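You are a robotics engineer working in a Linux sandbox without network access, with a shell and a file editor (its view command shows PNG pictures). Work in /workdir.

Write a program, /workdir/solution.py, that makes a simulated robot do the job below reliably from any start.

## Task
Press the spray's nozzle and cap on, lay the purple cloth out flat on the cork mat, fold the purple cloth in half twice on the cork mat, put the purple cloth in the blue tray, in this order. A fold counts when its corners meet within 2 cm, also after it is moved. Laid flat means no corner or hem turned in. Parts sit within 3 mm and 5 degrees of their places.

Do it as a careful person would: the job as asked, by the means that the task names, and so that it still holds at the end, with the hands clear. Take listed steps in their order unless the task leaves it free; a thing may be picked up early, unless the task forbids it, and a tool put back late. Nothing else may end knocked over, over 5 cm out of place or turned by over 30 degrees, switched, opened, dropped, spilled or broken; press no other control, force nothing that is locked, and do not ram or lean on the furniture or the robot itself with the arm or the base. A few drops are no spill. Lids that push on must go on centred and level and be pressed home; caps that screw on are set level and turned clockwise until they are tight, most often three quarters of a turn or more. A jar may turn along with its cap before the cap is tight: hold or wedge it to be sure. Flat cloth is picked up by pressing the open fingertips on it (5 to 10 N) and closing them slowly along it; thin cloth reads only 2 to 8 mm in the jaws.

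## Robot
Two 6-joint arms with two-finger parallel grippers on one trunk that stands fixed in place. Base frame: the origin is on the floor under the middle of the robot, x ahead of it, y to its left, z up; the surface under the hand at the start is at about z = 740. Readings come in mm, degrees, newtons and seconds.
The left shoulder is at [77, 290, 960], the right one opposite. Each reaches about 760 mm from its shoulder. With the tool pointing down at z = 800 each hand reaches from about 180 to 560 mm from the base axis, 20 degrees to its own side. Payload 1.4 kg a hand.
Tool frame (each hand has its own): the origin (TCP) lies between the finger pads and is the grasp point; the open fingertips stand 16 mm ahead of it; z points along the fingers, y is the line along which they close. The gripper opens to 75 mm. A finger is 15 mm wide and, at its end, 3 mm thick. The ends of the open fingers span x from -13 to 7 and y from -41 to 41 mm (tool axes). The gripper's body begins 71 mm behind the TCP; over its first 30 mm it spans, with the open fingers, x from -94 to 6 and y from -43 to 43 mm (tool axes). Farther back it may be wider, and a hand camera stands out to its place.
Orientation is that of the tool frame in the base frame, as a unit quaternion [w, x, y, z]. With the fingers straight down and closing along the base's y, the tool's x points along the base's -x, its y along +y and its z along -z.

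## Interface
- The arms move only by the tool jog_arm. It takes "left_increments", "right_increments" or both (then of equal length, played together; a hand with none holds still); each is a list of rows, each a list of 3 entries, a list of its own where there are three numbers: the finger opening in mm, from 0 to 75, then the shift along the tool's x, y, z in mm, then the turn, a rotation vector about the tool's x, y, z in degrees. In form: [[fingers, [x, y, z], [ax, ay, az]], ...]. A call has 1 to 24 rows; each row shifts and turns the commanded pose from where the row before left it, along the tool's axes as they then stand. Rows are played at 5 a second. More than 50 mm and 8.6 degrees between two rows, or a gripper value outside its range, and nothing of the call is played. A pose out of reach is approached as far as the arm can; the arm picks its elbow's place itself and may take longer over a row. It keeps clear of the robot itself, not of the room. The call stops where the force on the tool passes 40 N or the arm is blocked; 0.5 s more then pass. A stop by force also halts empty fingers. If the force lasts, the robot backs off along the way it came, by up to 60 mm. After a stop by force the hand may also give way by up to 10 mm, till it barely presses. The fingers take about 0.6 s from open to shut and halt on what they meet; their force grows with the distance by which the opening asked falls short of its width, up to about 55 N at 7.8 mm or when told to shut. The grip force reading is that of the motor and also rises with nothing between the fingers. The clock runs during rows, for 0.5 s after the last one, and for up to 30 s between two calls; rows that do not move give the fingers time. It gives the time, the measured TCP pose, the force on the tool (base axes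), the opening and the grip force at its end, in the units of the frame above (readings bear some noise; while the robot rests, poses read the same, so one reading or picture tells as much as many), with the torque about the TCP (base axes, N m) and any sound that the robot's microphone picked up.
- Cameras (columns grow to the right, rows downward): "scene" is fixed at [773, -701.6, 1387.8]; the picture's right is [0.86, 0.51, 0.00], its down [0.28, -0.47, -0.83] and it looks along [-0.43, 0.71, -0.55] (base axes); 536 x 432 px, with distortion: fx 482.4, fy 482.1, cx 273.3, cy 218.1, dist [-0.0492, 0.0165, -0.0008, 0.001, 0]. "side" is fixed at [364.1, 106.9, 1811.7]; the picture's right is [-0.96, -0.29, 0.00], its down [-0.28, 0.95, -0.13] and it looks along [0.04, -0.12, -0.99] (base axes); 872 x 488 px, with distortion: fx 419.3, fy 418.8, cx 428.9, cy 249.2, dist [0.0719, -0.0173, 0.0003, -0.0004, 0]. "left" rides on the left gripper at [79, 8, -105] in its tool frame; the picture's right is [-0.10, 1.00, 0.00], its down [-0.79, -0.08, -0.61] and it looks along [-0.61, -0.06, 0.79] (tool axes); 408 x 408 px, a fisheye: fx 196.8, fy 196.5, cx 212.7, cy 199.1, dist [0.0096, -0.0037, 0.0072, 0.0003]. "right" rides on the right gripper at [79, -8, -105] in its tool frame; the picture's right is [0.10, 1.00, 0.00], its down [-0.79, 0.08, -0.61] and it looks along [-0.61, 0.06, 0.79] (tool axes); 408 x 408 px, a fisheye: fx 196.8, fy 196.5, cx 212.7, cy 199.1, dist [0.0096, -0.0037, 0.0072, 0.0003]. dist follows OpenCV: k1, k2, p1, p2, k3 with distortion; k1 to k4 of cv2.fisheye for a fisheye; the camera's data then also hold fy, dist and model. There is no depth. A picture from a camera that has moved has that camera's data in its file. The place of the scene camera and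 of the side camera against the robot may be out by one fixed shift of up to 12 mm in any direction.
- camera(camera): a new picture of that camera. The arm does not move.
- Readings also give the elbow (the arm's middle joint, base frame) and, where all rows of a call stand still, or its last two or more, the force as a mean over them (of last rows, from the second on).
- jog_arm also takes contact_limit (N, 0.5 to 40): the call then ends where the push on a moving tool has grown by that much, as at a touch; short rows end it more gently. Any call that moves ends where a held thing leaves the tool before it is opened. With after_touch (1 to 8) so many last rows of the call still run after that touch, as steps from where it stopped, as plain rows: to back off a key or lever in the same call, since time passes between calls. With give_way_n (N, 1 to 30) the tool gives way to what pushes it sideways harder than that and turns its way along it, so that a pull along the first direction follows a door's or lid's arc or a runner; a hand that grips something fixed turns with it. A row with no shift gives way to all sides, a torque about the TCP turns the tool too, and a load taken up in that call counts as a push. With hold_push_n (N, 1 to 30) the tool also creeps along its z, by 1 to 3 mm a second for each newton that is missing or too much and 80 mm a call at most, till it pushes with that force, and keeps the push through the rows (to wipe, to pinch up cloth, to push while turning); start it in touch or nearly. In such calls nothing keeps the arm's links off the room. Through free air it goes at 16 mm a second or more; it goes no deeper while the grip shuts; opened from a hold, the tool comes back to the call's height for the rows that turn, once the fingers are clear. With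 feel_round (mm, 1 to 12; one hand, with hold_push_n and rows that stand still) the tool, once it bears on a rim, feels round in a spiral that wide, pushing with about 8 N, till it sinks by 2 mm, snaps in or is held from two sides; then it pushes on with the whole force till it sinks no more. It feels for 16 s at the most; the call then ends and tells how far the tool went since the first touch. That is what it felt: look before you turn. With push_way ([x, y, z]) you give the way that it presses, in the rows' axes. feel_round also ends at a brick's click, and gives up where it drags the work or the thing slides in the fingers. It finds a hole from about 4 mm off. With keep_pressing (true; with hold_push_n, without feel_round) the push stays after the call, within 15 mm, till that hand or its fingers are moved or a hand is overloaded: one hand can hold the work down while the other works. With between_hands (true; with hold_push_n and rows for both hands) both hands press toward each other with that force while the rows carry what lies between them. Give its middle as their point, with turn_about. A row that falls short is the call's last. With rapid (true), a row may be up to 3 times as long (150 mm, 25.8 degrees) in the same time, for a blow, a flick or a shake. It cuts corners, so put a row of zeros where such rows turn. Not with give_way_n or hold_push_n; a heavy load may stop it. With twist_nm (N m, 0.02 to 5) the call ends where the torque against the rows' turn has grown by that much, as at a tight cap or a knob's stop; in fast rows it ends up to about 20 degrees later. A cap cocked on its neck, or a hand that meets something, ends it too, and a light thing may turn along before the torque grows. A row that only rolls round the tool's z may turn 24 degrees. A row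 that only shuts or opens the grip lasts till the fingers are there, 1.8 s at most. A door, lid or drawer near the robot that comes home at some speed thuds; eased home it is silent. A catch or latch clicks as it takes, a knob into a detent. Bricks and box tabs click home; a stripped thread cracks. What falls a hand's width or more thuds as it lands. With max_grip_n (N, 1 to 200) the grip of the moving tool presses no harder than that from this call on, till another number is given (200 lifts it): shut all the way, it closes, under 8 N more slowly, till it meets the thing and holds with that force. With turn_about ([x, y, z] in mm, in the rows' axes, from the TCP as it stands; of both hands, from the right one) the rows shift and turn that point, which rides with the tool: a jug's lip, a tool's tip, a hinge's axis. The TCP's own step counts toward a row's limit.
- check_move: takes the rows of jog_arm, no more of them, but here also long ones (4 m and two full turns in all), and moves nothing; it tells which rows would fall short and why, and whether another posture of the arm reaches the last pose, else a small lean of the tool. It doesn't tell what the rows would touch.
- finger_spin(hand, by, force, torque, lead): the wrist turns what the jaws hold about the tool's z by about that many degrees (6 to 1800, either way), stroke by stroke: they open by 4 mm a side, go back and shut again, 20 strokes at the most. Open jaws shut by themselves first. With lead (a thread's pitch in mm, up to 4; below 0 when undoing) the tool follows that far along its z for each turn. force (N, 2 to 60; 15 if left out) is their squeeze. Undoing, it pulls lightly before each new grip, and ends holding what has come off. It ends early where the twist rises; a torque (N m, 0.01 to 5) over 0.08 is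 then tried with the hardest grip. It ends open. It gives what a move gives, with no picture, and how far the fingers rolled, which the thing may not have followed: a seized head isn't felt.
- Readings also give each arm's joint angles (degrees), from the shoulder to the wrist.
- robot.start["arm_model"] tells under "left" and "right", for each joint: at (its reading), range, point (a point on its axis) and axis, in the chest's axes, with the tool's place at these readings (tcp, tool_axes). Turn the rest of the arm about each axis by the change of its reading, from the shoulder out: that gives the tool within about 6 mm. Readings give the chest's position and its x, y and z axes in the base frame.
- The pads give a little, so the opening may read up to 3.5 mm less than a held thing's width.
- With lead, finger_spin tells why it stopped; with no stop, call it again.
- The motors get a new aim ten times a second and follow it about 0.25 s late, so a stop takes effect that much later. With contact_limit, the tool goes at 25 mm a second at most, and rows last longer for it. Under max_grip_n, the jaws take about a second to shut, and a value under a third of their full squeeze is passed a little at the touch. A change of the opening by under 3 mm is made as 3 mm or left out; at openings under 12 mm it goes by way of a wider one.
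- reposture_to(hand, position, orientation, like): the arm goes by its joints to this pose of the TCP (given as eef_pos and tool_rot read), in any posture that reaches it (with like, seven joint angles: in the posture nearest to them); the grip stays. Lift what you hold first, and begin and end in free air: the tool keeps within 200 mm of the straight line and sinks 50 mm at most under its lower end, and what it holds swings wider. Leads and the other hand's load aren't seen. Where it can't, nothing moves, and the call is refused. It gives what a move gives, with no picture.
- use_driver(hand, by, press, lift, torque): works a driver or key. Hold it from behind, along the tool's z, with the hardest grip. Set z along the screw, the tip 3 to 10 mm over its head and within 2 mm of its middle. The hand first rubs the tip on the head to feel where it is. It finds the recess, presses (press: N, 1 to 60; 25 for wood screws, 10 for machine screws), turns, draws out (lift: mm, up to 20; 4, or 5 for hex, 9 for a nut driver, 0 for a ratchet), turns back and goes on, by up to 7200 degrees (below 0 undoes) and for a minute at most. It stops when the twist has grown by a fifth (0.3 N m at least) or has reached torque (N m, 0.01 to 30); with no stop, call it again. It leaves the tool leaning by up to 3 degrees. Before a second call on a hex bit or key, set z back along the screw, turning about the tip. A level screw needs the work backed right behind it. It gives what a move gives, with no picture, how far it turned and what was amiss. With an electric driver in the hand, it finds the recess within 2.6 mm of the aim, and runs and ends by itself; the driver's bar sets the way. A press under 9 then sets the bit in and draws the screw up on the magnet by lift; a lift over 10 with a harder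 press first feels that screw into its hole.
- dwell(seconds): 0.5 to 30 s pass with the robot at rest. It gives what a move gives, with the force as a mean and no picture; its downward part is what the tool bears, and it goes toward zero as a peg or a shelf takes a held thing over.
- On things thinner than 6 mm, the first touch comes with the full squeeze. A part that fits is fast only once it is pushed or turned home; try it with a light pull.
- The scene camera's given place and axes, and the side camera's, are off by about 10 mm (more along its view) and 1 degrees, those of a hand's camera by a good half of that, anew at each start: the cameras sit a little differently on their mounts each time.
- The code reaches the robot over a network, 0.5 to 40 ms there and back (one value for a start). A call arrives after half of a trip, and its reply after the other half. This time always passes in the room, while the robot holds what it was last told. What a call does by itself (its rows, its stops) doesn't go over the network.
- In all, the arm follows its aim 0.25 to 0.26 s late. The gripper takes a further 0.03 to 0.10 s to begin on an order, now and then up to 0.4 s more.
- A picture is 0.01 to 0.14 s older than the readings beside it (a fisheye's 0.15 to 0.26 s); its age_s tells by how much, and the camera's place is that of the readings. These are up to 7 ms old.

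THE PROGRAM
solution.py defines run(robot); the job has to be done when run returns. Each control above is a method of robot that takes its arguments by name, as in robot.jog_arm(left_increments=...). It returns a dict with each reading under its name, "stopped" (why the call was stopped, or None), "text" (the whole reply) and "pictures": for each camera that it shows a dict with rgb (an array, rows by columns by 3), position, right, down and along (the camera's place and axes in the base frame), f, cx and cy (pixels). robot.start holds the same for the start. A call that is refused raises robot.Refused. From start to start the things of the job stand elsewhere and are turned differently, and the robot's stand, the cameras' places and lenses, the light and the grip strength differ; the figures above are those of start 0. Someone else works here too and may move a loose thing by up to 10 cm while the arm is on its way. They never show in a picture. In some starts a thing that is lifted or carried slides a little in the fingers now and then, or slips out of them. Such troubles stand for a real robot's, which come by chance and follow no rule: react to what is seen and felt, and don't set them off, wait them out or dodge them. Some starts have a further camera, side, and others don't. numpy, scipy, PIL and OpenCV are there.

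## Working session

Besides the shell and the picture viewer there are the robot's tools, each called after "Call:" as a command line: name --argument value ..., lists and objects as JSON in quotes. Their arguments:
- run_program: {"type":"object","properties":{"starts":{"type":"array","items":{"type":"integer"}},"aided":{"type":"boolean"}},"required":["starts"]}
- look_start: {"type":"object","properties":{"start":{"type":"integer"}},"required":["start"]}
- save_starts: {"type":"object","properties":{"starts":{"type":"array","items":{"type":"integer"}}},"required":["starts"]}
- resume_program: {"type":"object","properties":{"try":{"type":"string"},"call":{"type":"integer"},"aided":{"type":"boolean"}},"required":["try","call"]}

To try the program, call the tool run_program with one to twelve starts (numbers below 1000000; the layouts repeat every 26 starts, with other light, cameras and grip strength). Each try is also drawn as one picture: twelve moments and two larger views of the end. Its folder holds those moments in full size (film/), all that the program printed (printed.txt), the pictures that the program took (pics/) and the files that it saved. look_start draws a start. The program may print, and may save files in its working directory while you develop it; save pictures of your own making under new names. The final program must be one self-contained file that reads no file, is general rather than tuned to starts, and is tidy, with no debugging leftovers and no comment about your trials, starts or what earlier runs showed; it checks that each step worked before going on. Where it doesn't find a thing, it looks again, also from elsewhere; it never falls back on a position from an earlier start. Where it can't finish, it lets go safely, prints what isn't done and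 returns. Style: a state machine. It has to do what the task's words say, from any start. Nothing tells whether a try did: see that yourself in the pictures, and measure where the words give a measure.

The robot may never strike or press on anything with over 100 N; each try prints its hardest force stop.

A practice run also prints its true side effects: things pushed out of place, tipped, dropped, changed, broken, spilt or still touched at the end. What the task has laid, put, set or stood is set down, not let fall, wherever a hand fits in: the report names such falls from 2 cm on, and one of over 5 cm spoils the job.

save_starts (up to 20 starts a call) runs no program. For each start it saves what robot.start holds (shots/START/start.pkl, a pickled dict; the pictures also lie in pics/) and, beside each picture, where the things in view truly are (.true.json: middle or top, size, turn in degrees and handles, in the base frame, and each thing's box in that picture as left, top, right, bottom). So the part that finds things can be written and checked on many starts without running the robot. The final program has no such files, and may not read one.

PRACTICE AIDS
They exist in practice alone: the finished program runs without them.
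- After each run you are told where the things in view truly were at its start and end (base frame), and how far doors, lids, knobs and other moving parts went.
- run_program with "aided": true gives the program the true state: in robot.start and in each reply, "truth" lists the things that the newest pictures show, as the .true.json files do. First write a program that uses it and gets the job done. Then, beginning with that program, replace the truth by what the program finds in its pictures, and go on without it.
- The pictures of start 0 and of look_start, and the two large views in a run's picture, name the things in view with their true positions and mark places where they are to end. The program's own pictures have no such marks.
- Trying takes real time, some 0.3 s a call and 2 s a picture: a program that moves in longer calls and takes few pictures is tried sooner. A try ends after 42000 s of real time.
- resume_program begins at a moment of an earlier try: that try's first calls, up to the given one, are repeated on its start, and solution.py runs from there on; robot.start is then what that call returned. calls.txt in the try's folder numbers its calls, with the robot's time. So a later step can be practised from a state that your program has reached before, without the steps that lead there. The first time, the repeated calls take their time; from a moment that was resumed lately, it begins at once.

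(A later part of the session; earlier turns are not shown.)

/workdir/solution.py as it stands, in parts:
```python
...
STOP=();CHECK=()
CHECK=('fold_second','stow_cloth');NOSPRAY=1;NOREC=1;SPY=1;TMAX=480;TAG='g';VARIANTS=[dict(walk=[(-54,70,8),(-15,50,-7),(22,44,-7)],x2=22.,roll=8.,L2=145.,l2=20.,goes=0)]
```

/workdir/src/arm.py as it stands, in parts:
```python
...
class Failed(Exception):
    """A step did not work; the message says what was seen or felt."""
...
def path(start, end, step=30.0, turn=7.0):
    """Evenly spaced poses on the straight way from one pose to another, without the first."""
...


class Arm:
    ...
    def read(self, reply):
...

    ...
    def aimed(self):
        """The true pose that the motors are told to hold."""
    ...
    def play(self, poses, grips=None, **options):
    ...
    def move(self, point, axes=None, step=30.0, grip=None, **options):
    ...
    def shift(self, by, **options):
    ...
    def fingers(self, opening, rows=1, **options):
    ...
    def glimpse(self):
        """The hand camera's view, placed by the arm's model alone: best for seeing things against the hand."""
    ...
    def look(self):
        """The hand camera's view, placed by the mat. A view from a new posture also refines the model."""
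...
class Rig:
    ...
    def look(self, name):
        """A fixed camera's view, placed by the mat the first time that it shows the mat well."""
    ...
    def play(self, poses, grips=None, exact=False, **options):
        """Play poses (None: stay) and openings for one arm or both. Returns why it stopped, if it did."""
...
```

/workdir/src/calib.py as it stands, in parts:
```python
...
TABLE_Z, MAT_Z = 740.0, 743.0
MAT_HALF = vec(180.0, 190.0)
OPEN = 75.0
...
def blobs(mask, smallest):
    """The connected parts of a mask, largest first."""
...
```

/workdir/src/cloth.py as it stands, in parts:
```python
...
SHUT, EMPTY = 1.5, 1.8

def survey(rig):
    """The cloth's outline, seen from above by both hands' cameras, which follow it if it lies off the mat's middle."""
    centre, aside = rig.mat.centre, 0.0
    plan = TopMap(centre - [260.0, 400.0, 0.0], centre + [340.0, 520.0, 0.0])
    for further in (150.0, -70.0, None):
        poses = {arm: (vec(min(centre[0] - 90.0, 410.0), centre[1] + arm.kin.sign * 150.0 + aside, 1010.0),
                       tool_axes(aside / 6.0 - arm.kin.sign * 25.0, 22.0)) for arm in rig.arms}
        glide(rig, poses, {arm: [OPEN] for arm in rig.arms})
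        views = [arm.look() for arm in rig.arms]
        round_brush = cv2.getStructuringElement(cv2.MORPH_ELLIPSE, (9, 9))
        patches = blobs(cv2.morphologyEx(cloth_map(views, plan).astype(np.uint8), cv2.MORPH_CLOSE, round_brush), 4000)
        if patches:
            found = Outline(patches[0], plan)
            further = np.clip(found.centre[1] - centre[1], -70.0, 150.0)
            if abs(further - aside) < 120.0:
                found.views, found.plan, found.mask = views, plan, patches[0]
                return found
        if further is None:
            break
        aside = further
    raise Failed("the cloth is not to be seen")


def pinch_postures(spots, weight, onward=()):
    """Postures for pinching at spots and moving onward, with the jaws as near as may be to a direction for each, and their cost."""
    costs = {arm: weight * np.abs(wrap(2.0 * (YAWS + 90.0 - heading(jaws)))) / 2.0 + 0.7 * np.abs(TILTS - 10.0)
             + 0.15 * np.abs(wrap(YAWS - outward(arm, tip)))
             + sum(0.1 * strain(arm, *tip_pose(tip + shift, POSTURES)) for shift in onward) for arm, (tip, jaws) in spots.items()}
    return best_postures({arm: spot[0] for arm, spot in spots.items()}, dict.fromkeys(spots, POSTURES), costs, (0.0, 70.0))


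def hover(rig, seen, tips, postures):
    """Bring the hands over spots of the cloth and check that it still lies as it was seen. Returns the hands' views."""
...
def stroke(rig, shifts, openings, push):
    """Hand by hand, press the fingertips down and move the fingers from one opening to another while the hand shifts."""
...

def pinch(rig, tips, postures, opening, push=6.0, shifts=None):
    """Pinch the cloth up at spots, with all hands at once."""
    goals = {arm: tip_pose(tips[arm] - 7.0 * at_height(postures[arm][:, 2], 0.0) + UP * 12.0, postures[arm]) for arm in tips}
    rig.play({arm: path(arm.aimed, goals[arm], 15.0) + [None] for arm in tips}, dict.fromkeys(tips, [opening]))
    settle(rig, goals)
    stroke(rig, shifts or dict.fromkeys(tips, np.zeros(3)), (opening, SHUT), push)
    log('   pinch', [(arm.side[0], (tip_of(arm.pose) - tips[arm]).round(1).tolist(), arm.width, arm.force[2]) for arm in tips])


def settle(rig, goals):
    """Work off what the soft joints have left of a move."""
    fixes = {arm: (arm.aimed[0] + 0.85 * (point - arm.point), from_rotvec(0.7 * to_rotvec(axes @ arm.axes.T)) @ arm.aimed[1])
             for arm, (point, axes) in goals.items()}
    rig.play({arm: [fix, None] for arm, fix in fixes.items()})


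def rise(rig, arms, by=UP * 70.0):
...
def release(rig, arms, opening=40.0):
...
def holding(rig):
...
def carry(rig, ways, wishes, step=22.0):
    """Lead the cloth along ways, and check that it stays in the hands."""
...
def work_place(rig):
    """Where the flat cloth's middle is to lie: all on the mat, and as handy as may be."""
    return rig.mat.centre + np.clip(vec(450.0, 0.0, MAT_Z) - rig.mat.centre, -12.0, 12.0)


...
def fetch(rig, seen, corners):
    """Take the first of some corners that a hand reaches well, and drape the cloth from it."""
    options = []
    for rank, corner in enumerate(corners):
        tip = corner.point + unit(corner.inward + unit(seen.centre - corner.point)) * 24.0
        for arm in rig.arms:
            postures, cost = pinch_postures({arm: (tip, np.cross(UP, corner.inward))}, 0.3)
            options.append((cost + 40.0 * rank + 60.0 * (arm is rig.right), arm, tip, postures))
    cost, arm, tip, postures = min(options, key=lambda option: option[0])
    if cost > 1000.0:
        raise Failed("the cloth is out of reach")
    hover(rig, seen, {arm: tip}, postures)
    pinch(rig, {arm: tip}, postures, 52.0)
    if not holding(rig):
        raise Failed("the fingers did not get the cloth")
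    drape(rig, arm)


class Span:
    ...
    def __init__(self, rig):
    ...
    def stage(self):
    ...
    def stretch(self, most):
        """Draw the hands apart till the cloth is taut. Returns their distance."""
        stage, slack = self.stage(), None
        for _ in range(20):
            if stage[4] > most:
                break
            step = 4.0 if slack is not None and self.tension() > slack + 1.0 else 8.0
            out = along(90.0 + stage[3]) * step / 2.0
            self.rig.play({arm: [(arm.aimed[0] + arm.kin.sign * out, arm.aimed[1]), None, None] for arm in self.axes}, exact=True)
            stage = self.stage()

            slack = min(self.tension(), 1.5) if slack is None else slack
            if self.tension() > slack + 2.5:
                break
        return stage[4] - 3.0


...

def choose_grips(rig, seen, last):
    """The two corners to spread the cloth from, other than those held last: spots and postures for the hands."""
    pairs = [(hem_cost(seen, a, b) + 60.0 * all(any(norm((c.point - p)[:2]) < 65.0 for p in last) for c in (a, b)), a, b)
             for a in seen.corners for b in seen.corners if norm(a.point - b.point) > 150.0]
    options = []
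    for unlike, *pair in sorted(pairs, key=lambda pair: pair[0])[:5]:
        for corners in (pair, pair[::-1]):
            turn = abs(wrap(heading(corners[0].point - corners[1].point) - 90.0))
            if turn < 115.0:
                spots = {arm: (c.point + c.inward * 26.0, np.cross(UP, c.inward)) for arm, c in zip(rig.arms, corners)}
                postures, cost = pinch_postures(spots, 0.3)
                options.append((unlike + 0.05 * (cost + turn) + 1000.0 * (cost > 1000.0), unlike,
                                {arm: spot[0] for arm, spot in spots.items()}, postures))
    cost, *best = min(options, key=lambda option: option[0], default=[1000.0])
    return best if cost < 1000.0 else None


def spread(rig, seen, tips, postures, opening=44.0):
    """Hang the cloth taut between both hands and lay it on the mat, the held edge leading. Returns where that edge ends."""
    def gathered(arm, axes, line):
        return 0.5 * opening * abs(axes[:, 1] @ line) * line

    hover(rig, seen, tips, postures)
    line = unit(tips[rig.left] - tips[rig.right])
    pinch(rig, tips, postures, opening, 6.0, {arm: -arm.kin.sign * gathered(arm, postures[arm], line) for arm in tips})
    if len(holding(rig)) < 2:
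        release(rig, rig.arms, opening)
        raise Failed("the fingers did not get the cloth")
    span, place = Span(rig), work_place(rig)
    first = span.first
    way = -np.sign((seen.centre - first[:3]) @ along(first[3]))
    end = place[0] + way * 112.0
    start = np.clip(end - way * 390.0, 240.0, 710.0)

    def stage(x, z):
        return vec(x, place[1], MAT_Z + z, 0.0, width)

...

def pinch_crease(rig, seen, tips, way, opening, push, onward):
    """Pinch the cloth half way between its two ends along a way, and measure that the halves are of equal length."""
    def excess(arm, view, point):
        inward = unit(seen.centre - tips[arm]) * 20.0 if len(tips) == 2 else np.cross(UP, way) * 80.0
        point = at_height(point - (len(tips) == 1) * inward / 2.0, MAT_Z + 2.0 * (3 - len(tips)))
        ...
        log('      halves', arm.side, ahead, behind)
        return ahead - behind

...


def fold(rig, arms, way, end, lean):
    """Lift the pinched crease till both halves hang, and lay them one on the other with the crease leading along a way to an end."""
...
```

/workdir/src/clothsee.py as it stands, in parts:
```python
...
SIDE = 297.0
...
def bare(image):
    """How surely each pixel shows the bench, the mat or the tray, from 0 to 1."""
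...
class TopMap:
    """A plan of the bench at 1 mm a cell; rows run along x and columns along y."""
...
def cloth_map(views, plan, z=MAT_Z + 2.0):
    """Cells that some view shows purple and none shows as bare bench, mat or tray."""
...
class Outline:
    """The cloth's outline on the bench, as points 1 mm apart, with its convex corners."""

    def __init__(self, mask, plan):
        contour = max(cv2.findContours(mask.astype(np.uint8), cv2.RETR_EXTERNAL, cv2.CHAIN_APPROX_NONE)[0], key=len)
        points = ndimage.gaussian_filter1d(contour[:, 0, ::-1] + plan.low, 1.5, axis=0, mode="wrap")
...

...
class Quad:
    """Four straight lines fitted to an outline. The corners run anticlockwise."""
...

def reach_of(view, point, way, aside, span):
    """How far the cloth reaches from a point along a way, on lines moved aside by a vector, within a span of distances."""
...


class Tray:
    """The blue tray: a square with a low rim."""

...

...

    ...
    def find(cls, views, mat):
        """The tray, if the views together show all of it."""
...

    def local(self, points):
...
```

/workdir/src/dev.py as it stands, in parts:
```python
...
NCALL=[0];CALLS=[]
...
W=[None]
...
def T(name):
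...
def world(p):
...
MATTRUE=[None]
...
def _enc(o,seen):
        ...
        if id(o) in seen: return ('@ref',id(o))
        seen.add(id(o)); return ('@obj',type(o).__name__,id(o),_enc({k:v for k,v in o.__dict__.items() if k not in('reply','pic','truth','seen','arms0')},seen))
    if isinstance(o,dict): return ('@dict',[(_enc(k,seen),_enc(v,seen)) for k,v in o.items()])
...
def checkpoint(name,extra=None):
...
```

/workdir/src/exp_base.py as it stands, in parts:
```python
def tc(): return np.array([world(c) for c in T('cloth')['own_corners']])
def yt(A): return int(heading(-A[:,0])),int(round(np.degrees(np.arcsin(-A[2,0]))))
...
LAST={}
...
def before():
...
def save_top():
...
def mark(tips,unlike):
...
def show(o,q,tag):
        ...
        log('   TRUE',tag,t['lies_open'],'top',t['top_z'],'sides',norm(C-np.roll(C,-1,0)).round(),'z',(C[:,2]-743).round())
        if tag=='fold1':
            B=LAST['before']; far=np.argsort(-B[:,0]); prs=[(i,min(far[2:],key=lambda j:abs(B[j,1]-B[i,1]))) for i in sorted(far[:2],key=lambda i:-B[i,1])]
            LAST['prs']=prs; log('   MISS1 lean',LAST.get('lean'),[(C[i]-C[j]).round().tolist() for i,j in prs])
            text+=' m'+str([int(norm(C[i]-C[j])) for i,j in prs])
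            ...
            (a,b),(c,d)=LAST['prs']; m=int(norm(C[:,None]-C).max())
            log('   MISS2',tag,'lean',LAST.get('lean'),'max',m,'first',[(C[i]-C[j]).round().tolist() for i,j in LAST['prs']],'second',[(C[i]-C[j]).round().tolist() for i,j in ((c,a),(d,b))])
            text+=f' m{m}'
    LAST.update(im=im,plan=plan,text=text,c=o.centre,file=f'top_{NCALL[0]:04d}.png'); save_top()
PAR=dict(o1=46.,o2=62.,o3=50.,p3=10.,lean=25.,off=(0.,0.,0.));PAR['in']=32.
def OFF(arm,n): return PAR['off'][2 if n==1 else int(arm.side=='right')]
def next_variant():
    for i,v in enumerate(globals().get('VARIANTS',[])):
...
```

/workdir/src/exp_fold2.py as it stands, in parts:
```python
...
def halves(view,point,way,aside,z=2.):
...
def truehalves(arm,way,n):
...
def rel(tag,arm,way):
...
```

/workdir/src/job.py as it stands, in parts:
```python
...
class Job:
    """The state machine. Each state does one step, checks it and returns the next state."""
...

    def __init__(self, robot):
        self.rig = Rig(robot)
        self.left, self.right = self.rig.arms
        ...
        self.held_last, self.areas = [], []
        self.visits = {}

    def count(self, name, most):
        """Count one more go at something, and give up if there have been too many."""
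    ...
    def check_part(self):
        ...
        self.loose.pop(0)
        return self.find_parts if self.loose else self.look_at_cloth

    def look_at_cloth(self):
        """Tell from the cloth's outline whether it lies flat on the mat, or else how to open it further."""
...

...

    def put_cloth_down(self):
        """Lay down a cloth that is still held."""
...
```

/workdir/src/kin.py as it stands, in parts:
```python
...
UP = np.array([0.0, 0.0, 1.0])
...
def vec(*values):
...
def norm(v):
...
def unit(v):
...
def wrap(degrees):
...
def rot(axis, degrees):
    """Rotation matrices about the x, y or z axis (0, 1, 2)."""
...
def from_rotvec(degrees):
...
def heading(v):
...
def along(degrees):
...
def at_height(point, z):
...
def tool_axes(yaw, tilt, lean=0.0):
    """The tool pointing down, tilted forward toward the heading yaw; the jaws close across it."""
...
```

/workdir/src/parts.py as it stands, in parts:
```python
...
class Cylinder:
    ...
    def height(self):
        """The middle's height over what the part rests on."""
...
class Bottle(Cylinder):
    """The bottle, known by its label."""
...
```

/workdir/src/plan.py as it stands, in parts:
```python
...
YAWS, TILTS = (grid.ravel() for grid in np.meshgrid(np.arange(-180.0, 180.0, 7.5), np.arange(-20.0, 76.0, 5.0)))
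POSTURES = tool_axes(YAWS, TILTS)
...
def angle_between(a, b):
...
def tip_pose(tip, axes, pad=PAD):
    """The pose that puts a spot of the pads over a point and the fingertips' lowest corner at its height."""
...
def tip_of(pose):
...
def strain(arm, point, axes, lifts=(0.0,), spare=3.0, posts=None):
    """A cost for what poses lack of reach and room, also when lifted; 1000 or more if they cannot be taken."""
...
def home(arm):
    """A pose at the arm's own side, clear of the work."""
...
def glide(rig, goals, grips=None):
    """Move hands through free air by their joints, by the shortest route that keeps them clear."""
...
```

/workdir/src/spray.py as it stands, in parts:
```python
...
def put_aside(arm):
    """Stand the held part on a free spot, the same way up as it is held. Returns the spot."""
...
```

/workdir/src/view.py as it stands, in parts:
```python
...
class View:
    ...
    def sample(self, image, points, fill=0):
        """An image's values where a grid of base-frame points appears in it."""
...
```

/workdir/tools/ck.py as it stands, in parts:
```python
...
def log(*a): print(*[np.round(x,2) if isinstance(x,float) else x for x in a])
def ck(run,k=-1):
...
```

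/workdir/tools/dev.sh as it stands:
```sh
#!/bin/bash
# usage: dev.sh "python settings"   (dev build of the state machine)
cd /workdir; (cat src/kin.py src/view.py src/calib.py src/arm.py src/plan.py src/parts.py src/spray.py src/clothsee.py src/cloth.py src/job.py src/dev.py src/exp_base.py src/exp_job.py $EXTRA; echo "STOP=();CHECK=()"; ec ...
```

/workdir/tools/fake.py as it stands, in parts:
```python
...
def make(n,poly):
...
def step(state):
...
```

```bash
cd /workdir && cp -r src /tmp/src_ctx6 && python3 - <<'EOF'
import re
s=open('src/cloth.py').read()
s=s[:s.index('def pinch_crease')].rstrip()+'\n'
old=s[s.index('def pinch(rig'):s.index('def settle')]
new='''def lower(rig, tips, postures, opening, height=12.0, rounds=1):
    """Bring the open fingertips to a height over spots, placed so that they land on them under a push."""
    goals = {arm: tip_pose(tips[arm] - 7.0 * at_height(postures[arm][:, 2], 0.0) + UP * height, postures[arm]) for arm in tips}
    rig.play({arm: path(arm.aimed, goals[arm], 15.0) + [None] for arm in tips}, dict.fromkeys(tips, [opening]))
    for _ in range(rounds):
        settle(rig, goals)


def pinch(rig, tips, postures, opening, push=6.0, shifts=None):
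    """Pinch the cloth up at spots."""
    lower(rig, tips, postures, opening)
    stroke(rig, shifts or dict.fromkeys(tips, np.zeros(3)), (opening, SHUT), push)
    log('   pinch', [(arm.side[0], (tip_of(arm.pose) - tips[arm]).round(1).tolist(), arm.width, arm.force[2]) for arm in tips])
    check_grip(rig, list(tips), opening)


def check_grip(rig, arms, opening):
    if set(holding(rig)) != set(arms):
        release(rig, arms, opening)
        raise Failed("the fingers did not get the cloth")


'''
s=s.replace(old,new)
s=s.replace('''    pinch(rig, {arm: tip}, postures, 52.0)
    if not holding(rig):
        raise Failed("the fingers did not get the cloth")
''','''    pinch(rig, {arm: tip}, postures, 52.0)
''')
s=s.replace('''    if len(holding(rig)) < 2:
        release(rig, rig.arms, opening)
        raise Failed("the fingers did not get the cloth")
    span, place''','''    span, place''')
s=s.replace("np.clip(vec(450.0, 0.0, MAT_Z) - rig.mat.centre, -12.0, 12.0)","np.clip(vec(450.0, 0.0, MAT_Z) - rig.mat.centre, -16.0, 16.0)")
s=s.replace("0.7 * np.abs(TILTS - 10.0)\n","0.7 * np.abs(TILTS - 10.0) + np.maximum(TILTS - 30.0, 0.0)\n")
s=s.replace("def choose_grips(rig, seen, last):","def choose_grips(rig, seen, last, depth):")
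s=s.replace("c.inward * 26.0","c.inward * depth")
s=s.replace("            stage = self.stage()\n\n            slack","            stage = self.stage()\n            slack")
old=s[s.index('def survey'):s.index('def pinch_postures')]
new='''def outline_in(views, plan, z=MAT_Z + 2.0):
    """The outline of the largest patch of cloth that views show, or None."""
    round_brush = cv2.getStructuringElement(cv2.MORPH_ELLIPSE, (9, 9))
    patches = blobs(cv2.morphologyEx(cloth_map(views, plan, z).astype(np.uint8), cv2.MORPH_CLOSE, round_brush), 4000)
    return Outline(patches[0], plan, views) if patches else None


def survey(rig, aside=0.0):
    """The cloth's outline, seen from above by both hands' cameras, which follow it if it lies off the mat's middle."""
    centre = rig.mat.centre
    plan = TopMap(centre - [260.0, 400.0, 0.0], centre + [340.0, 520.0, 0.0])
    for otherwise in (150.0, -70.0, 0.0):
        poses = {arm: (vec(min(centre[0] - 90.0, 410.0), centre[1] + arm.kin.sign * 150.0 + aside, 1010.0),
                       tool_axes(aside / 6.0 - arm.kin.sign * 25.0, 22.0)) for arm in rig.arms}
        glide(rig, poses, {arm: [OPEN] for arm in rig.arms})
        found = outline_in([arm.look() for arm in rig.arms], plan)
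        better = otherwise if found is None else np.clip(found.centre[1] - centre[1], -70.0, 150.0)
        if found is not None and abs(better - aside) < 120.0:
            return found
        aside = better
    raise Failed("the cloth is not to be seen")


'''
s=s.replace(old,new)
open('src/cloth.py','w').write(s)

s=open('src/clothsee.py').read()
s=s.replace('''    def __init__(self, mask, plan):
        contour''','''    def __init__(self, mask, plan, views):
        self.mask, self.plan, self.views = mask, plan, views
        contour''')
old=s[s.index('def reach_of'):s.index('class Tray')]
new='''def reach_of(view, point, way, aside):
    """How far the cloth reaches from a point near its middle along a way, on lines moved aside by up to a vector."""
    steps = np.arange(85.0, 200.0, 0.5)
    points = point + steps[:, None] * way + np.linspace(0.0, 1.0, 7)[:, None, None] * aside
    red, _, blue = np.moveaxis(view.image, -1, 0)
    cork = view.sample((red - blue) / (red + blue + 0.05), points) > 0.12
    bench = view.sample(bare(view.image), points) > 0.85
    return float(np.median(steps[(cork | bench).argmax(1)]))


'''
s=s.replace(old,new)
open('src/clothsee.py','w').write(s)
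EOF
cat > src/fold.py <<'EOF'


# ---------------------------------------------------------------- folding and stowing
# A fold is made by pinching up a ridge on the line of the crease, lifting it till both halves hang
# back to back, and drawing them over the mat, so that they come to lie one on the other.

# The way down onto the mat: distance before the end and height.
DESCENT = [(255.0, 120.0), (110.0, 92.0), (35.0, 28.0), (0.0, 10.0)]


def crease_postures(tips, way, onward=()):
    """Postures for pinching at spots with the jaws closing exactly along a way."""
    postures, cost = pinch_postures({arm: (tip, way) for arm, tip in tips.items()}, 3.0, onward)
    if cost > 1000.0:
        raise Failed("the cloth's middle is out of reach")
    return {arm: rot(2, wrap(2.0 * (heading(way) - heading(axes[:, 1]))) / 2.0) @ axes for arm, axes in postures.items()}


def excess(arm, point, way, aside, layers):
    """By how much the cloth reaches farther from a point along a way than against it, as the hand's camera shows it."""
    view, point = arm.glimpse(), at_height(point, MAT_Z + 2.0 * layers)
    ahead, behind = (reach_of(view, point, side * way, aside) for side in (1.0, -1.0))
    log('      halves', arm.side, ahead, behind, truehalves(arm, way))
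    return ahead - behind


def gather_more(rig, arm, way, length):
    """Open the pinch and take a length more of the cloth into it, from one side along a way."""
    opening, (point, axes) = 14.0 + abs(length), arm.aimed
    arm.play([(point + way * length / 4.0 + UP * 2.0, axes), (point + way * length / 2.0 + UP * 6.0, axes), None], [opening / 2.0, opening])
    stroke(rig, {arm: -way * length / 2.0}, (opening, SHUT), 9.0)


def pinch_sides(rig, seen):
    """Pinch the flat cloth at the middles of its left and right hem, and even out the halves. Returns the way across the crease."""
    quad, opening = Quad(seen), 42.0
    middles = quad.corners + quad.ways / 2.0
    ends = middles[[middles[:, 1].argmax(), middles[:, 1].argmin()]]
    line = unit(ends[0] - ends[1])
    way, inward = np.cross(line, UP), {arm: -arm.kin.sign * line for arm in rig.arms}
    tips = {arm: end + inward[arm] * 15.0 for arm, end in zip(rig.arms, ends)}
    postures = crease_postures(tips, way, [vec(-120.0, 0.0, 0.0), vec(170.0, 0.0, 140.0)])
    hover(rig, seen, tips, postures)
    lower(rig, tips, postures, opening, rounds=2)
    even = {arm: excess(arm, tips[arm], way, inward[arm] * 20.0, 1) + PAR['want1'] for arm in tips}
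    stroke(rig, dict.fromkeys(tips, np.zeros(3)), (opening, SHUT), 9.0)
    for arm in tips:
        for goes_left in (2, 1, 0):
            error = excess(arm, tip_of(arm.pose), way, inward[arm] * 20.0, 1) - even[arm]
            log('   E1', arm.side, round(error, 1), 'w', arm.width, yt(arm.axes))
            if abs(error) < 4.5 or not goes_left:
                break
            gather_more(rig, arm, way, np.clip(error / 0.8, -30.0, 30.0))
    check_grip(rig, rig.arms, opening)
    return way


def pinch_middle(rig, seen, arm):
    """Raise a ridge across the once folded cloth and take hold of it. Returns the way across the new crease.

    A pinch on top takes one layer alone, so the ridge is begun at the first crease, where the layers are joined,
    and is then followed toward the hems."""
    quad = Quad(seen)
    longer = quad.sides.argmax() % 2
    way = unit(quad.ways[longer] - quad.ways[longer + 2])
    way *= np.sign(way[1])
    out = np.cross(way, UP)
    first, line = quad.centre - out * 54.0, quad.centre + out * 15.0
    postures = crease_postures({arm: line}, way, [first - line])
    hover(rig, seen, {arm: line}, postures)
    lower(rig, {arm: line}, postures, 70.0, 30.0)
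    even = excess(arm, line, way, out * 40.0, 2) + PAR['want2']
    lower(rig, {arm: first}, postures, 70.0, 16.0, 2)
    stroke(rig, {arm: np.zeros(3)}, (70.0, SHUT), 8.0)
    error = 0.0
    for go, (onward, opening) in enumerate([(-15.0, 50.0), (22.0, 44.0), (22.0, 30.0), (22.0, 30.0)]):
        spot = quad.centre + out * onward + way * ((tip_of(arm.pose) - line) @ way + error / 2.0) * (go > 0)
        if go < 2:
            arm.fingers(opening, 2)
            rise(rig, [arm], UP * 12.0)
            lower(rig, {arm: spot}, postures, opening, 16.0)
        else:
            arm.fingers(opening, 2)
        goal = tip_pose(spot + UP * 7.0, postures[arm])
        arm.play([goal, None])
        settle(rig, {arm: goal})
        arm.fingers(SHUT, 7)
        error = np.clip(excess(arm, line + way * ((tip_of(arm.pose) - line) @ way), way, out * 40.0, 2) - even, -20.0, 20.0)
        log('   E2', go, round(error, 1), 'w', arm.width, yt(arm.axes))
        if go > 0 and abs(error) < 4.5:
            break
    check_grip(rig, [arm], 44.0)
    return way


def lay_folded(rig, arms, across, way, end, hang, lean, roll=0.0):
    """Lift a pinched crease till both halves hang, and draw them along a way onto the mat, the crease leading to an end.

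    The hands lean back along the way, and roll about their jaws while the cloth hangs."""
    def wish(arm, share, height):
        lean_back, face = from_rotvec(np.cross(UP, way) * lean * share), rot(2, turn * share)
        return lean_back @ face @ axes[arm] @ rot(1, roll * np.clip((height - 20.0) / 70.0, 0.0, 1.0))

    tips, axes = {arm: tip_of(arm.aimed) for arm in arms}, {arm: arm.aimed[1] for arm in arms}
    middle = at_height(np.mean(list(tips.values()), axis=0), MAT_Z)
    turn = wrap(2.0 * (heading(way) - heading(across))) / 2.0
    start = end - way * (DESCENT[0][0] + 35.0)
    lifting = [(middle, 70.0, 0.0)] + [(middle + (start - middle) * share, hang, share) for share in np.linspace(0.0, 1.0, 4)]
    laying = [(end - way * back, height, 1.0) for back, height in DESCENT]
    for stages in (lifting, laying[:2], laying[2:]):
        carry(rig, {arm: [point + UP * height + rot(2, turn * share) @ at_height(tips[arm] - middle, 0.0) for point, height, share in stages]
                    for arm in arms}, {arm: [wish(arm, share, height) for _, height, share in stages] for arm in arms}, 14.0)
        rig.play({arms[0]: [None] * 2})
        rel('lay', arms, way, wish(arms[0], 1.0, stages[-1][1]))
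    rig.play(dict.fromkeys(arms, [None] * 3), dict.fromkeys(arms, [8.0, 16.0, 24.0]))
    rise(rig, arms, UP * 50.0 + way * 35.0)


def over_tray(rig, sights):
    """Views by the left hand's camera from places (x, y from the mat's middle) and yaws, one after the other."""
    for x, y, yaw in sights:
        pose = vec(min(rig.mat.centre[0], 500.0) + x, rig.mat.centre[1] + y, 1000.0), tool_axes(yaw, 35.0)
        glide(rig, {rig.left: pose, rig.right: home(rig.right)}, {rig.left: [OPEN]})
        yield rig.left.look()


def find_tray(rig):
    """Place the tray by the left hand's camera and the fixed ones, from as many places as it takes."""
    views = [view for view in map(rig.look, rig.fixed) if view.placed]
    for view in over_tray(rig, [(0.0, 260.0, 15.0), (-60.0, 300.0, 0.0), (20.0, 150.0, 40.0)]):
        views.append(view)
        tray = Tray.find([view], rig.mat) or Tray.find(views, rig.mat)
        if tray is not None:
            return tray
    raise Failed("the tray is not to be seen")


def pinch_crease(rig, seen, arm, facing):
    """Take the twice folded cloth by its last crease, which faces about a way. Returns the way that it faces.

    One finger pins the cloth while the other rakes the crease toward it."""
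    quad, inside, outside = Quad(seen), 24.0, 12.0
    side = (np.cross(quad.ways, UP) @ facing).argmax()
    way, middle = unit(np.cross(quad.ways[side], UP)), quad.corners[side] + quad.ways[side] / 2.0 + PAR['g3'] * unit(quad.ways[side])
    tips = {arm: seen.points[norm(seen.points - middle).argmin()] - way * (inside - outside) / 2.0}
    postures = {arm: tool_axes(heading(way) - 90.0, 25.0)}
    if strain(arm, *tip_pose(tips[arm], postures[arm])) > 1000.0:
        postures = crease_postures(tips, way)
    hover(rig, seen, tips, postures)
    lower(rig, tips, postures, inside + outside, 22.0, 2)
    stroke(rig, {arm: -way * (inside + outside) / 2.0}, (inside + outside, SHUT), 8.0)
    check_grip(rig, [arm], inside + outside)
    rel('rake', [arm], way, postures[arm])
    return way


def tow(rig, arm, way):
    """Draw the folded cloth, low and crease first, over the tray's near side rim, and lay it down inside."""
    lane, middle = rig.tray.axes[:, 1], rig.tray.centre - rig.tray.axes[:, 0] * 10.0
    start, rim = tip_of(arm.aimed), middle - lane * 90.0
    t = np.linspace(0.0, 1.0, 9)[1:, None]
    curve = (1 - t) ** 3 * start + 3 * t * (1 - t) ** 2 * (start + way * 15.0) + 3 * t ** 2 * (1 - t) * (rim - lane * 70.0) + t ** 3 * rim
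    points = [at_height(point, MAT_Z + 58.0) for point in curve]
    points += [middle + lane * onward + UP * height for onward, height in ((-40.0, 58.0), (10.0, 50.0), (45.0, 30.0), (66.0, 14.0))]
    yaws = ndimage.gaussian_filter1d(heading(np.vstack([way, np.diff([start] + points, axis=0)])) - 90.0, 1.5, mode="nearest")[1:]
    wishes = [tool_axes(0.7 * yaw, np.clip((norm((point - arm.kin.base)[:2]) - 470.0) / 4.2, 25.0, 52.0)) for point, yaw in zip(points, yaws)]
    for part in (slice(0, 4), slice(4, 8), slice(8, 12)):
        carry(rig, {arm: points[part]}, {arm: wishes[part]}, 14.0)
        rel('tow', [arm], lane, wishes[part][-1])
    arm.play([None] * 3, [8.0, 16.0, 24.0])
    rise(rig, [arm], UP * 60.0)
EOF
python3 - <<'EOF'
s=open('/workdir/src/job.py').read()
a=s.index('    def look_at_cloth'); b=s.index('    def put_cloth_down')
new='''    def locate_tray(self):
        self.count("finding the tray", 4)
        self.rig.tray = find_tray(self.rig)
        return self.look_at_cloth

    def on_mat(self, points):
        return (np.abs(self.rig.mat.local(points)) < MAT_HALF + 2.0).all()

    def look_at_cloth(self):
        """Tell from the cloth's outline whether it lies flat on the mat, or else how to open it further."""
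        self.count("laying the cloth flat", 70)
        self.recheck = self.look_at_cloth
        seen = self.seen = survey(self.rig)
        quad = Quad(seen)
        show(seen, quad, 'look')
        leeway = min(sum(area > 0.9 for area in self.areas), 3)
        straight = quad.sides.min() > SIDE - 12.0 - 2.0 * leeway and max(quad.gaps.max(), quad.wobble) < 9.0 + 1.5 * leeway
        if straight and self.on_mat(quad.corners):
            self.held_last, self.areas = [], []
            return self.fold_first
        self.areas.append(seen.area)
        stuck = len(self.areas) > 4 and max(self.areas[-4:]) < min(max(self.areas[:-4]) + 0.03, 0.88)
        away = np.abs(self.rig.mat.local(seen.centre)).max() > 170.0
        return self.fetch_cloth if stuck or away else self.spread_cloth

    def fetch_cloth(self):
        """Bring the cloth to the mat with one hand, which also shakes its folds out."""
        self.held_last, self.areas = [], []
        fetch(self.rig, self.seen, sorted(self.seen.corners, key=lambda corner: norm(corner.point - self.rig.mat.centre) + corner.angle))
        return self.look_at_cloth

    def spread_cloth(self):
        """Spread the cloth from two corners. While it stays doubled, pinch farther in, which takes the upper layer alone."""
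        doubled = len(self.areas) > 1 and self.areas[-1] < min(self.areas[-2] + 0.05, 0.72)
        grips = choose_grips(self.rig, self.seen, self.held_last, 46.0 if doubled else 26.0)
        if grips is None:
            return self.fetch_cloth
        unlike, tips, postures = grips
        mark(tips, unlike)
        self.held_last = spread(self.rig, self.seen, tips, postures)
        return self.look_at_cloth

    def fold_first(self):
        """Fold the cloth about a line from left to right, and lay it with the crease toward the robot."""
        rig, mat = self.rig, self.rig.mat.centre
        self.count("folding the cloth", 14)
        before()
        across = pinch_sides(rig, self.seen)
        end = vec(np.clip(350.0, mat[0] - 140.0, mat[0] - 100.0), work_place(rig)[1], MAT_Z)
        lay_folded(rig, rig.arms, across, along(180.0), end, 148.0, 30.0)
        return self.check_first

    def check_first(self):
        """Where one half juts out beyond the other, the outline is wider or longer than half the cloth."""
        self.recheck = self.check_first
        self.seen = survey(self.rig)
        quad = Quad(self.seen)
        show(self.seen, quad, 'fold1')
        short, long = np.sort(quad.sides).reshape(2, 2)
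        if not (self.on_mat(quad.corners) and 135.0 < short[0] and short[1] < PAR['short'] and SIDE - 14.0 < long[0] and long[1] < SIDE + PAR['long']):
            return self.start_over("the first fold's corners do not meet")
        return self.fold_second

    def fold_second(self):
        """Fold the strip across its middle, and lay it with the new crease toward the tray."""
        rig, mat = self.rig, self.rig.mat.centre
        across = pinch_middle(rig, self.seen, self.left)
        lay_folded(rig, [self.left], across, self.LANE, vec(min(mat[0], 470.0) - 20.0, mat[1] + 150.0, MAT_Z), 168.0, 20.0, 8.0)
        return self.check_second

    def neat(self, quad):
        """Whether an outline is that of four layers with their corners together."""
        return 128.0 < quad.sides.min() and quad.sides.max() < PAR['quarter']

    def check_second(self):
        self.recheck = self.check_second
        self.seen = survey(self.rig)
        quad = Quad(self.seen)
        show(self.seen, quad, 'fold2')
        if not (self.on_mat(quad.corners) and self.neat(quad)):
            return self.start_over("the second fold's corners do not meet")
        return self.stow_cloth

    def stow_cloth(self):
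        rig = self.rig
        self.count("putting the cloth in the tray", 10)
        rig.tray = find_tray(rig)
        tow(rig, self.left, pinch_crease(rig, self.seen, self.left, self.LANE))
        return self.check_tray

    def check_tray(self):
        """See that the cloth lies inside the tray and is still folded."""
        rig = self.rig
        self.recheck = self.check_tray
        views = list(over_tray(rig, [(30.0, 230.0, 25.0), (20.0, 370.0, -10.0)]))
        seen = outline_in(views, self.seen.plan, Tray.FLOOR + 3.0)
        if seen is None:
            return self.start_over("the cloth is not in the tray")
        quad = Quad(seen)
        show(seen, quad, 'tray')
        if np.abs(rig.tray.local(seen.points)).max() > Tray.HALF + 4.0 or not self.neat(quad):
            return self.start_over("the cloth does not lie folded in the tray")
        return self.finish

    def start_over(self, reason):
        print(f"{reason}: laying it out again")
        self.held_last, self.areas = [], []
        return self.look_at_cloth

    def finish(self):
        glide(self.rig, {arm: home(arm) for arm in self.rig.arms})
        print("The nozzle and the cap are on, and the cloth lies in the tray, folded twice.")

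    def recover(self):
        """Get the hands clear after a step that did not work, and start again from what is to be seen."""
        rig = self.rig
        if rig.mat is None:
            return self.calibrate
        if not self.loose:
            self.put_cloth_down()
        for arm in rig.arms:
            if arm.held is None and arm.width < 30.0:
                arm.fingers(arm.width + 20.0, 3)
            if arm.point[2] < 940.0:
                arm.move(at_height(arm.point, min(arm.point[2] + 100.0, 950.0)), arm.axes, step=15.0)
        return self.find_parts if self.loose else self.recheck

'''
s=s[:a]+new+s[b:]
s=s.replace("return self.find_parts if self.loose else self.look_at_cloth\n\n    def locate_tray","return self.find_parts if self.loose else self.locate_tray\n\n    def locate_tray")
s=s.replace("        self.visits = {}\n","        self.visits, self.recheck = {}, self.locate_tray\n")
s=s.replace("\n    def __init__(self, robot):","    # The way along which the second fold is laid.\n    LANE = along(105.0)\n\n    def __init__(self, robot):")
open('/workdir/src/job.py','w').write(s)
EOF
cat > src/main.py <<'EOF'

    def stand_down(self, reason):
        """Let go of everything safely and tell what is left undone."""
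        try:
            if self.right.held is not None:
                put_aside(self.right)
            self.recover()
        except (Failed, self.rig.robot.Refused) as trouble:
            print(f"The hands could not be got clear: {trouble}")
        undone = [f"the {kind.name} is not on" for kind in self.loose] + ["the cloth does not lie folded twice in the tray"]
        print(f"Not done: {', '.join(undone)} ({reason}).")


def run(robot):
    job = Job(robot)
    state = job.calibrate
    try:
        while state is not None:
            try:
                state = state()
            except (Failed, robot.Refused) as trouble:
                print(f"{state.__name__}: {trouble}")
                job.count("recovering", 60)
                state = job.recover
    except GiveUp as reason:
        job.stand_down(reason)
EOF
grep -n "roll" src/exp_fold2.py | head -3; tools/py - <<'EOF'
import sys; sys.path.insert(0,'/workdir/tools')
exec(open('/workdir/tools/ck.py').read())
A=tool_axes(0,30); print(np.sign((A@rot(1,-5))[2,2]-A[2,2]), yt(A@rot(1,8)), yt(A@rot(1,-8)))
EOF
```

```text
22:def drag(rig,arms,way,end,lean,run,L=125.,floor=0.,profile=None,roll=0.):
33:        wishes={a:[from_rotvec(np.cross(UP,way)*m)@rot(2,t)@axes[a]@rot(1,-roll*np.clip((p[2]-MAT_Z-20)/70,0,1)*np.sign((axes[a]@rot(1,-5))[2,2]-axes[a][2,2])) for p,t,m in part] for a in arms}
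49:        h=halves(snap(a,''),tips[a],way,aside[a]); bias[a]=h[0]-h[1]; log('   pre',a.side,yt(P[a]),h,truehalves(a,way,2),'roll',round(np.degrees(a.axes[2,1]),2))
1.0 (0, 22) (0, 38)
```

```bash
cd /workdir && python3 - <<'EOF'
s=open('src/fold.py').read()
s=s.replace("axes[arm] @ rot(1, roll * np.clip","axes[arm] @ rot(1, -roll * np.clip")
s=s.replace("def crease_postures(tips, way, onward=()):","def crease_postures(tips, way, tilt, onward=()):")
s=s.replace("for arm, tip in tips.items()}, 3.0, onward)","for arm, tip in tips.items()}, 3.0, tilt, onward)")
s=s.replace("crease_postures(tips, way, [vec(-120","crease_postures(tips, way, 15.0, [vec(-120")
s=s.replace("crease_postures({arm: line}, way, [first - line])","crease_postures({arm: line}, way, 28.0, [first - line])")
s=s.replace("postures = crease_postures(tips, way)\n","postures = crease_postures(tips, way, 25.0)\n")
open('src/fold.py','w').write(s)
s=open('src/cloth.py').read()
s=s.replace("def pinch_postures(spots, weight, onward=()):","def pinch_postures(spots, weight, tilt=10.0, onward=()):")
s=s.replace("0.7 * np.abs(TILTS - 10.0)","0.7 * np.abs(TILTS - tilt)")
open('src/cloth.py','w').write(s)
s=open('src/dev.py').read()
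s=s.replace("PAR=dict(o1=46.,o2=62.,o3=50.,p3=10.,lean=25.,off=(0.,0.,0.));PAR['in']=32.\ndef OFF(arm,n): return PAR['off'][2 if n==1 else int(arm.side=='right')]\n",
'''PAR=dict(want1=0.,want2=0.,g3=0.,short=170.,long=30.,quarter=180.)
def ints(a): return str(np.round(a).astype(int).tolist()).replace(' ','')
def truehalves(arm,way):
    if MATTRUE[0] is None: return ''
    d=tc()-tip_of(arm.pose); return ints(d@way)+ints(d@np.cross(way,UP))
def rel(tag,arms,way,wish):
    if MATTRUE[0] is None or not globals().get('SPY'): return
    v=W[0].rig.look('scene'); v.tag=tag; d=tc()-at_height(np.mean([tip_of(a.pose) for a in arms],0),743)
    log('   ',tag,int(angle_between(arms[0].axes,wish)),'along',ints(d@way),'out',ints(d@np.cross(way,UP)),'z',ints(d[:,2]),'w',[a.width for a in arms])
def closeup(arm,point,yaw,tag):
    pts=at_height(point,787.)+45*np.stack([np.cos(np.radians(YAWS)),np.sin(np.radians(YAWS)),0*YAWS],-1)
    cost=np.abs(wrap(YAWS-yaw))+2*np.abs(TILTS-20)+strain(arm,pts,POSTURES,(0.,60.)); k=cost.argmin()
    if cost[k]>1000: return log('   no closeup')
    other=[a for a in arm.rig.arms if a is not arm][0]
    glide(arm.rig,{arm:(pts[k]+UP*70,POSTURES[k]),other:home(other)}); arm.move(pts[k],POSTURES[k]); v=arm.look(); v.tag='close_'+tag; arm.shift(UP*70)
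def closeups(q,tag):
    rig=W[0].rig
    if not globals().get('CLOSE'): return
    if tag=='fold1' and q.sides.min()<175:
        closeup(rig.left,q.corners[(q.corners@vec(1,1,0)).argmax()],-120,tag); closeup(rig.right,q.corners[(q.corners@vec(1,-1,0)).argmax()],120,tag)
    if tag=='fold2' and q.sides.max()<190:
        closeup(rig.right,q.corners[(q.corners@vec(1,-1,0)).argmax()],120,tag)
''')
s=s.replace("file=f'top_{NCALL[0]:04d}.png'); save_top()","file=f'top_{NCALL[0]:04d}.png'); save_top()\n    for v in o.views: v.tag='survey_'+tag\n    closeups(q,tag)")
s=s.replace("log('   MISS1 lean',LAST.get('lean'),[(C[i]-C[j]).round().tolist() for i,j in prs])","log('   MISS1',prs and ints(prs),[ints(C[i]-C[j]) for i,j in prs])")
s=s.replace("log('   MISS2',tag,'lean',LAST.get('lean'),'max',m,'first',[(C[i]-C[j]).round().tolist() for i,j in LAST['prs']],'second',[(C[i]-C[j]).round().tolist() for i,j in ((c,a),(d,b))])","log('   MISS2',tag,'max',m,'first',[ints(C[i]-C[j]) for i,j in LAST['prs']],'second',[ints(C[i]-C[j]) for i,j in ((c,a),(d,b))])")
s=s.replace("        if tag=='fold1':\n            B=","        if tag=='fold1' and 'before' in LAST:\n            B=")
open('src/dev.py','w').write(s)
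EOF
cat > src/exp_job.py <<'EOF'
def tw(n): return world(T(n)['centre'])
def st(tag,*names):
    if MATTRUE[0] is None: return
    log('   ',tag,[(n,tw(n).round(1).tolist(),T(n).get('yaw'),T(n).get('tilt')) for n in names if any(n in k for k in W[0].truth)])
def misalign(arm,held,bottle):
    if MATTRUE[0] is None: return
    believed=arm.point+arm.axes@held.centre-bottle.centre; true=tw(held.name)-tw('bottle')+UP*13.5
    e=true-believed; a=unit(np.cross(arm.axes[:,1],UP))
    log('   MISALIGN ahead',round(e@a,1),'side',round(e@arm.axes[:,1],1),'z',round(e[2],1),yt(arm.axes))
def print(*a): log('PRINT',*a)
def experiment(w,rig,extra):
    G=globals()
    if rig is None: job=Job(w); w.rig=job.rig; name='calibrate'
    else: job,name=extra
    name=(rig and G.get('FORCE')) or name
    state=getattr(job,name); next_variant()
    if not hasattr(job.rig,'tray'): job.rig.tray=None
    if rig is not None: job.recheck=job.look_at_cloth if job.rig.tray else job.locate_tray
    if not hasattr(job,'seen'):
        job.seen=survey(job.rig) if not job.loose and name!='look_at_cloth' else None
    now=lambda: getattr(job.rig,'reply',{'t':0})['t']
    try:
        while state and state.__name__ not in STOP and now()<G.get('TMAX',400):
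            log('STATE',state.__name__,now())
            try: state=state()
            except (Failed,w.Refused) as e:
                log('FAILED',e); state=None if G.get('NOREC') else job.recover
            if state and state.__name__=='find_parts' and G.get('NOSPRAY'):
                job.loose=[]; job.rig.posts={'bottle':Bottle(tw('bottle')-UP*13.5).post}; state=job.locate_tray
            if state and state.__name__=='finish' and G.get('LOOP'): log('DONE',now()); job.visits={}; state=job.start_over('again')
            if state and state.__name__ in CHECK: checkpoint(state.__name__,(job,state.__name__))
    except GiveUp as e: job.stand_down(e)
    log('END',now(),job.visits)
EOF
sed -i "s/not in('reply','pic','truth','seen','arms0')/not in('reply','pic','truth','seen','arms0','recheck')/" src/exp_base.py
sed -i 's#src/cloth.py src/job.py src/dev.py#src/cloth.py src/fold.py src/job.py src/main.py src/dev.py#' tools/dev.sh
grep -n "def world\|def run" src/*.py | head; tools/dev.sh "NOSPRAY=1"
cat > /tmp/f1.py <<'EOF'
exec(open('/workdir/tools/fake.py').read())
import time,sys
def log(*a):
    if str(a[0]).strip() not in('hover','QUAD','halves','tray'): builtins.print(*[np.round(x,1) if isinstance(x,float) else x for x in a])
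print=builtins.print
import plan_hook if False else None
EOF
cat > /tmp/f1.py <<'EOF'
exec(open('/workdir/tools/fake.py').read())
import time,sys
print=builtins.print
def log(*a):
    if str(a[0]).strip() not in('hover','QUAD','halves','tray'): print(*[np.round(x,1) if isinstance(x,float) else x for x in a])
def rel(tag,arms,way,wish): print('   ',tag,int(angle_between(arms[0].axes,wish)),end='')
def show(*a): pass
def rect(c,hx,hy,yaw=0): return (np.array([[hx,hy],[-hx,hy],[-hx,-hy],[hx,-hy]])@rot(2,yaw)[:2,:2].T+c[:2])
for n in map(int,sys.argv[1:]):
    f,job=make(n,[[0,0]]*4); rig=job.rig; m=rig.mat.centre; print('=====',n,m)
    f.poly=rect(work_place(rig)-m,148,148,2); step(job.locate_tray); step(job.look_at_cloth); step(job.fold_first)
    f.poly=rect(vec(np.clip(350,m[0]-140,m[0]-100)+62,work_place(rig)[1],0)-m,73,148,-2); step(job.check_first); step(job.fold_second)
    f.poly=rect(vec(min(m[0],470)-20,m[1]+150,0)-62*job.LANE-m,73,73,20); step(job.check_second); step(job.stow_cloth)
    f.poly=rect(vec(190,330,0),73,73,20); step(job.check_tray)
EOF
ls shots | tr '\n' ' '; timeout 550 tools/py /tmp/f1.py 1 2 2>&1 | cut -c1-200 | head -70
```

```text
src/dev.py:38:def world(p):
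src/dev.py:91:def run(robot):
src/main.py:14:def run(robot):
0 1 10 11 12 13 14 15 16 17 18 19 2 20 21 22 23 24 25 26 27 28 29 3 30 31 32 33 34 35 36 37 38 39 4 5 6 7 8 9 ===== 1 [538. -70. 743.]
>> locate_tray -> look_at_cloth cpu 2.4
>> look_at_cloth -> fold_first cpu 0.5
Traceback (most recent call last):
  File "/tmp/f1.py", line 11, in <module>
    f.poly=rect(work_place(rig)-m,148,148,2); step(job.locate_tray); step(job.look_at_cloth); step(job.fold_first)
                                                                                              ~~~~^^^^^^^^^^^^^^^^
  File "<string>", line 44, in step
  File "<string>", line 1962, in fold_first
  File "<string>", line 1642, in pinch_sides
  File "<string>", line 1620, in excess
NameError: name 'truehalves' is not defined
```

```bash
cd /workdir && grep -ln "def show" src/*.py; grep -ln "def _enc" src/*.py; python3 - <<'EOF'
s=open('src/exp_base.py').read()
s0=s
s=s.replace("PAR=dict(o1=46.,o2=62.,o3=50.,p3=10.,lean=25.,off=(0.,0.,0.));PAR['in']=32.\ndef OFF(arm,n): return PAR['off'][2 if n==1 else int(arm.side=='right')]\n",
'''PAR=dict(want1=0.,want2=0.,g3=0.,short=170.,long=30.,quarter=180.)
def ints(a): return str(np.round(a).astype(int).tolist()).replace(' ','')
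def truehalves(arm,way):
    if MATTRUE[0] is None: return ''
    d=tc()-tip_of(arm.pose); return ints(d@way)+ints(d@np.cross(way,UP))
def rel(tag,arms,way,wish):
    if MATTRUE[0] is None or not globals().get('SPY'): return
    v=W[0].rig.look('scene'); v.tag=tag; d=tc()-at_height(np.mean([tip_of(a.pose) for a in arms],0),743)
    log('   ',tag,int(angle_between(arms[0].axes,wish)),'along',ints(d@way),'out',ints(d@np.cross(way,UP)),'z',ints(d[:,2]),'w',[a.width for a in arms])
def closeup(arm,point,yaw,tag):
    pts=at_height(point,787.)+45*np.stack([np.cos(np.radians(YAWS)),np.sin(np.radians(YAWS)),0*YAWS],-1)
    cost=np.abs(wrap(YAWS-yaw))+2*np.abs(TILTS-20)+strain(arm,pts,POSTURES,(0.,60.)); k=cost.argmin()
    if cost[k]>1000: return log('   no closeup')
    other=[a for a in arm.rig.arms if a is not arm][0]
    glide(arm.rig,{arm:(pts[k]+UP*70,POSTURES[k]),other:home(other)}); arm.move(pts[k],POSTURES[k]); v=arm.look(); v.tag='close_'+tag; arm.shift(UP*70)
def closeups(q,tag):
    rig=W[0].rig
    if not globals().get('CLOSE'): return
    if tag=='fold1' and q.sides.min()<175:
        closeup(rig.left,q.corners[(q.corners@vec(1,1,0)).argmax()],-120,tag); closeup(rig.right,q.corners[(q.corners@vec(1,-1,0)).argmax()],120,tag)
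    if tag=='fold2' and q.sides.max()<190:
        closeup(rig.right,q.corners[(q.corners@vec(1,-1,0)).argmax()],120,tag)
''')
s=s.replace("file=f'top_{NCALL[0]:04d}.png'); save_top()","file=f'top_{NCALL[0]:04d}.png'); save_top()\n    for v in o.views: v.tag='survey_'+tag\n    closeups(q,tag)")
s=s.replace("log('   MISS1 lean',LAST.get('lean'),[(C[i]-C[j]).round().tolist() for i,j in prs])","log('   MISS1',ints(prs),[ints(C[i]-C[j]) for i,j in prs])")
s=s.replace("log('   MISS2',tag,'lean',LAST.get('lean'),'max',m,'first',[(C[i]-C[j]).round().tolist() for i,j in LAST['prs']],'second',[(C[i]-C[j]).round().tolist() for i,j in ((c,a),(d,b))])","log('   MISS2',tag,'max',m,'first',[ints(C[i]-C[j]) for i,j in LAST['prs']],'second',[ints(C[i]-C[j]) for i,j in ((c,a),(d,b))])")
s=s.replace("        if tag=='fold1':\n            B=","        if tag=='fold1' and 'before' in LAST:\n            B=")
print(len(s)-len(s0)); open('src/exp_base.py','w').write(s)
EOF
sed -i "s/not in('reply','pic','truth','seen','arms0')/not in('reply','pic','truth','seen','arms0','recheck')/" src/dev.py; grep -c recheck src/dev.py
tools/dev.sh "NOSPRAY=1"; timeout 550 tools/py /tmp/f1.py 1 2 2>&1 | cut -c1-200 | head -70
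```

```text
src/exp_base.py
src/view.py
src/dev.py
1373
1
===== 1 [538. -70. 743.]
>> locate_tray -> look_at_cloth cpu 2.7
>> look_at_cloth -> fold_first cpu 0.4
   E1 left 0.5 w 2.5 (-87, 15)
   E1 right -0.5 w 2.5 (92, 15)
    lay 9    lay 0    lay 0>> fold_first -> check_first cpu 2.6
>> check_first -> fold_second cpu 0.4
   E2 0 0.0 w 2.5 (-2, 30)
   E2 1 0.0 w 2.5 (-2, 30)
    lay 14    lay 0    lay 0>> fold_second -> check_second cpu 0.9
>> check_second -> stow_cloth cpu 0.4
    rake 0    tow 0    tow 0    tow 9>> stow_cloth -> check_tray cpu 2.3
>> check_tray -> finish cpu 0.5
===== 2 [388. -20. 743.]
>> locate_tray -> look_at_cloth cpu 2.1
>> look_at_cloth -> fold_first cpu 0.4
   E1 left -0.5 w 2.5 (-87, 35)
   E1 right 0.5 w 2.5 (92, 40)
    lay 0    lay 0    lay 20>> fold_first -> check_first cpu 2.5
>> check_first -> fold_second cpu 0.5
   E2 0 0.5 w 2.5 (-2, 10)
   E2 1 -0.5 w 2.5 (-2, 10)
    lay 10    lay 0    lay 0>> fold_second -> check_second cpu 0.9
>> check_second -> stow_cloth cpu 0.4
    rake 0    tow 0    tow 0    tow 9>> stow_cloth -> check_tray cpu 2.4
>> check_tray -> finish cpu 0.5
```

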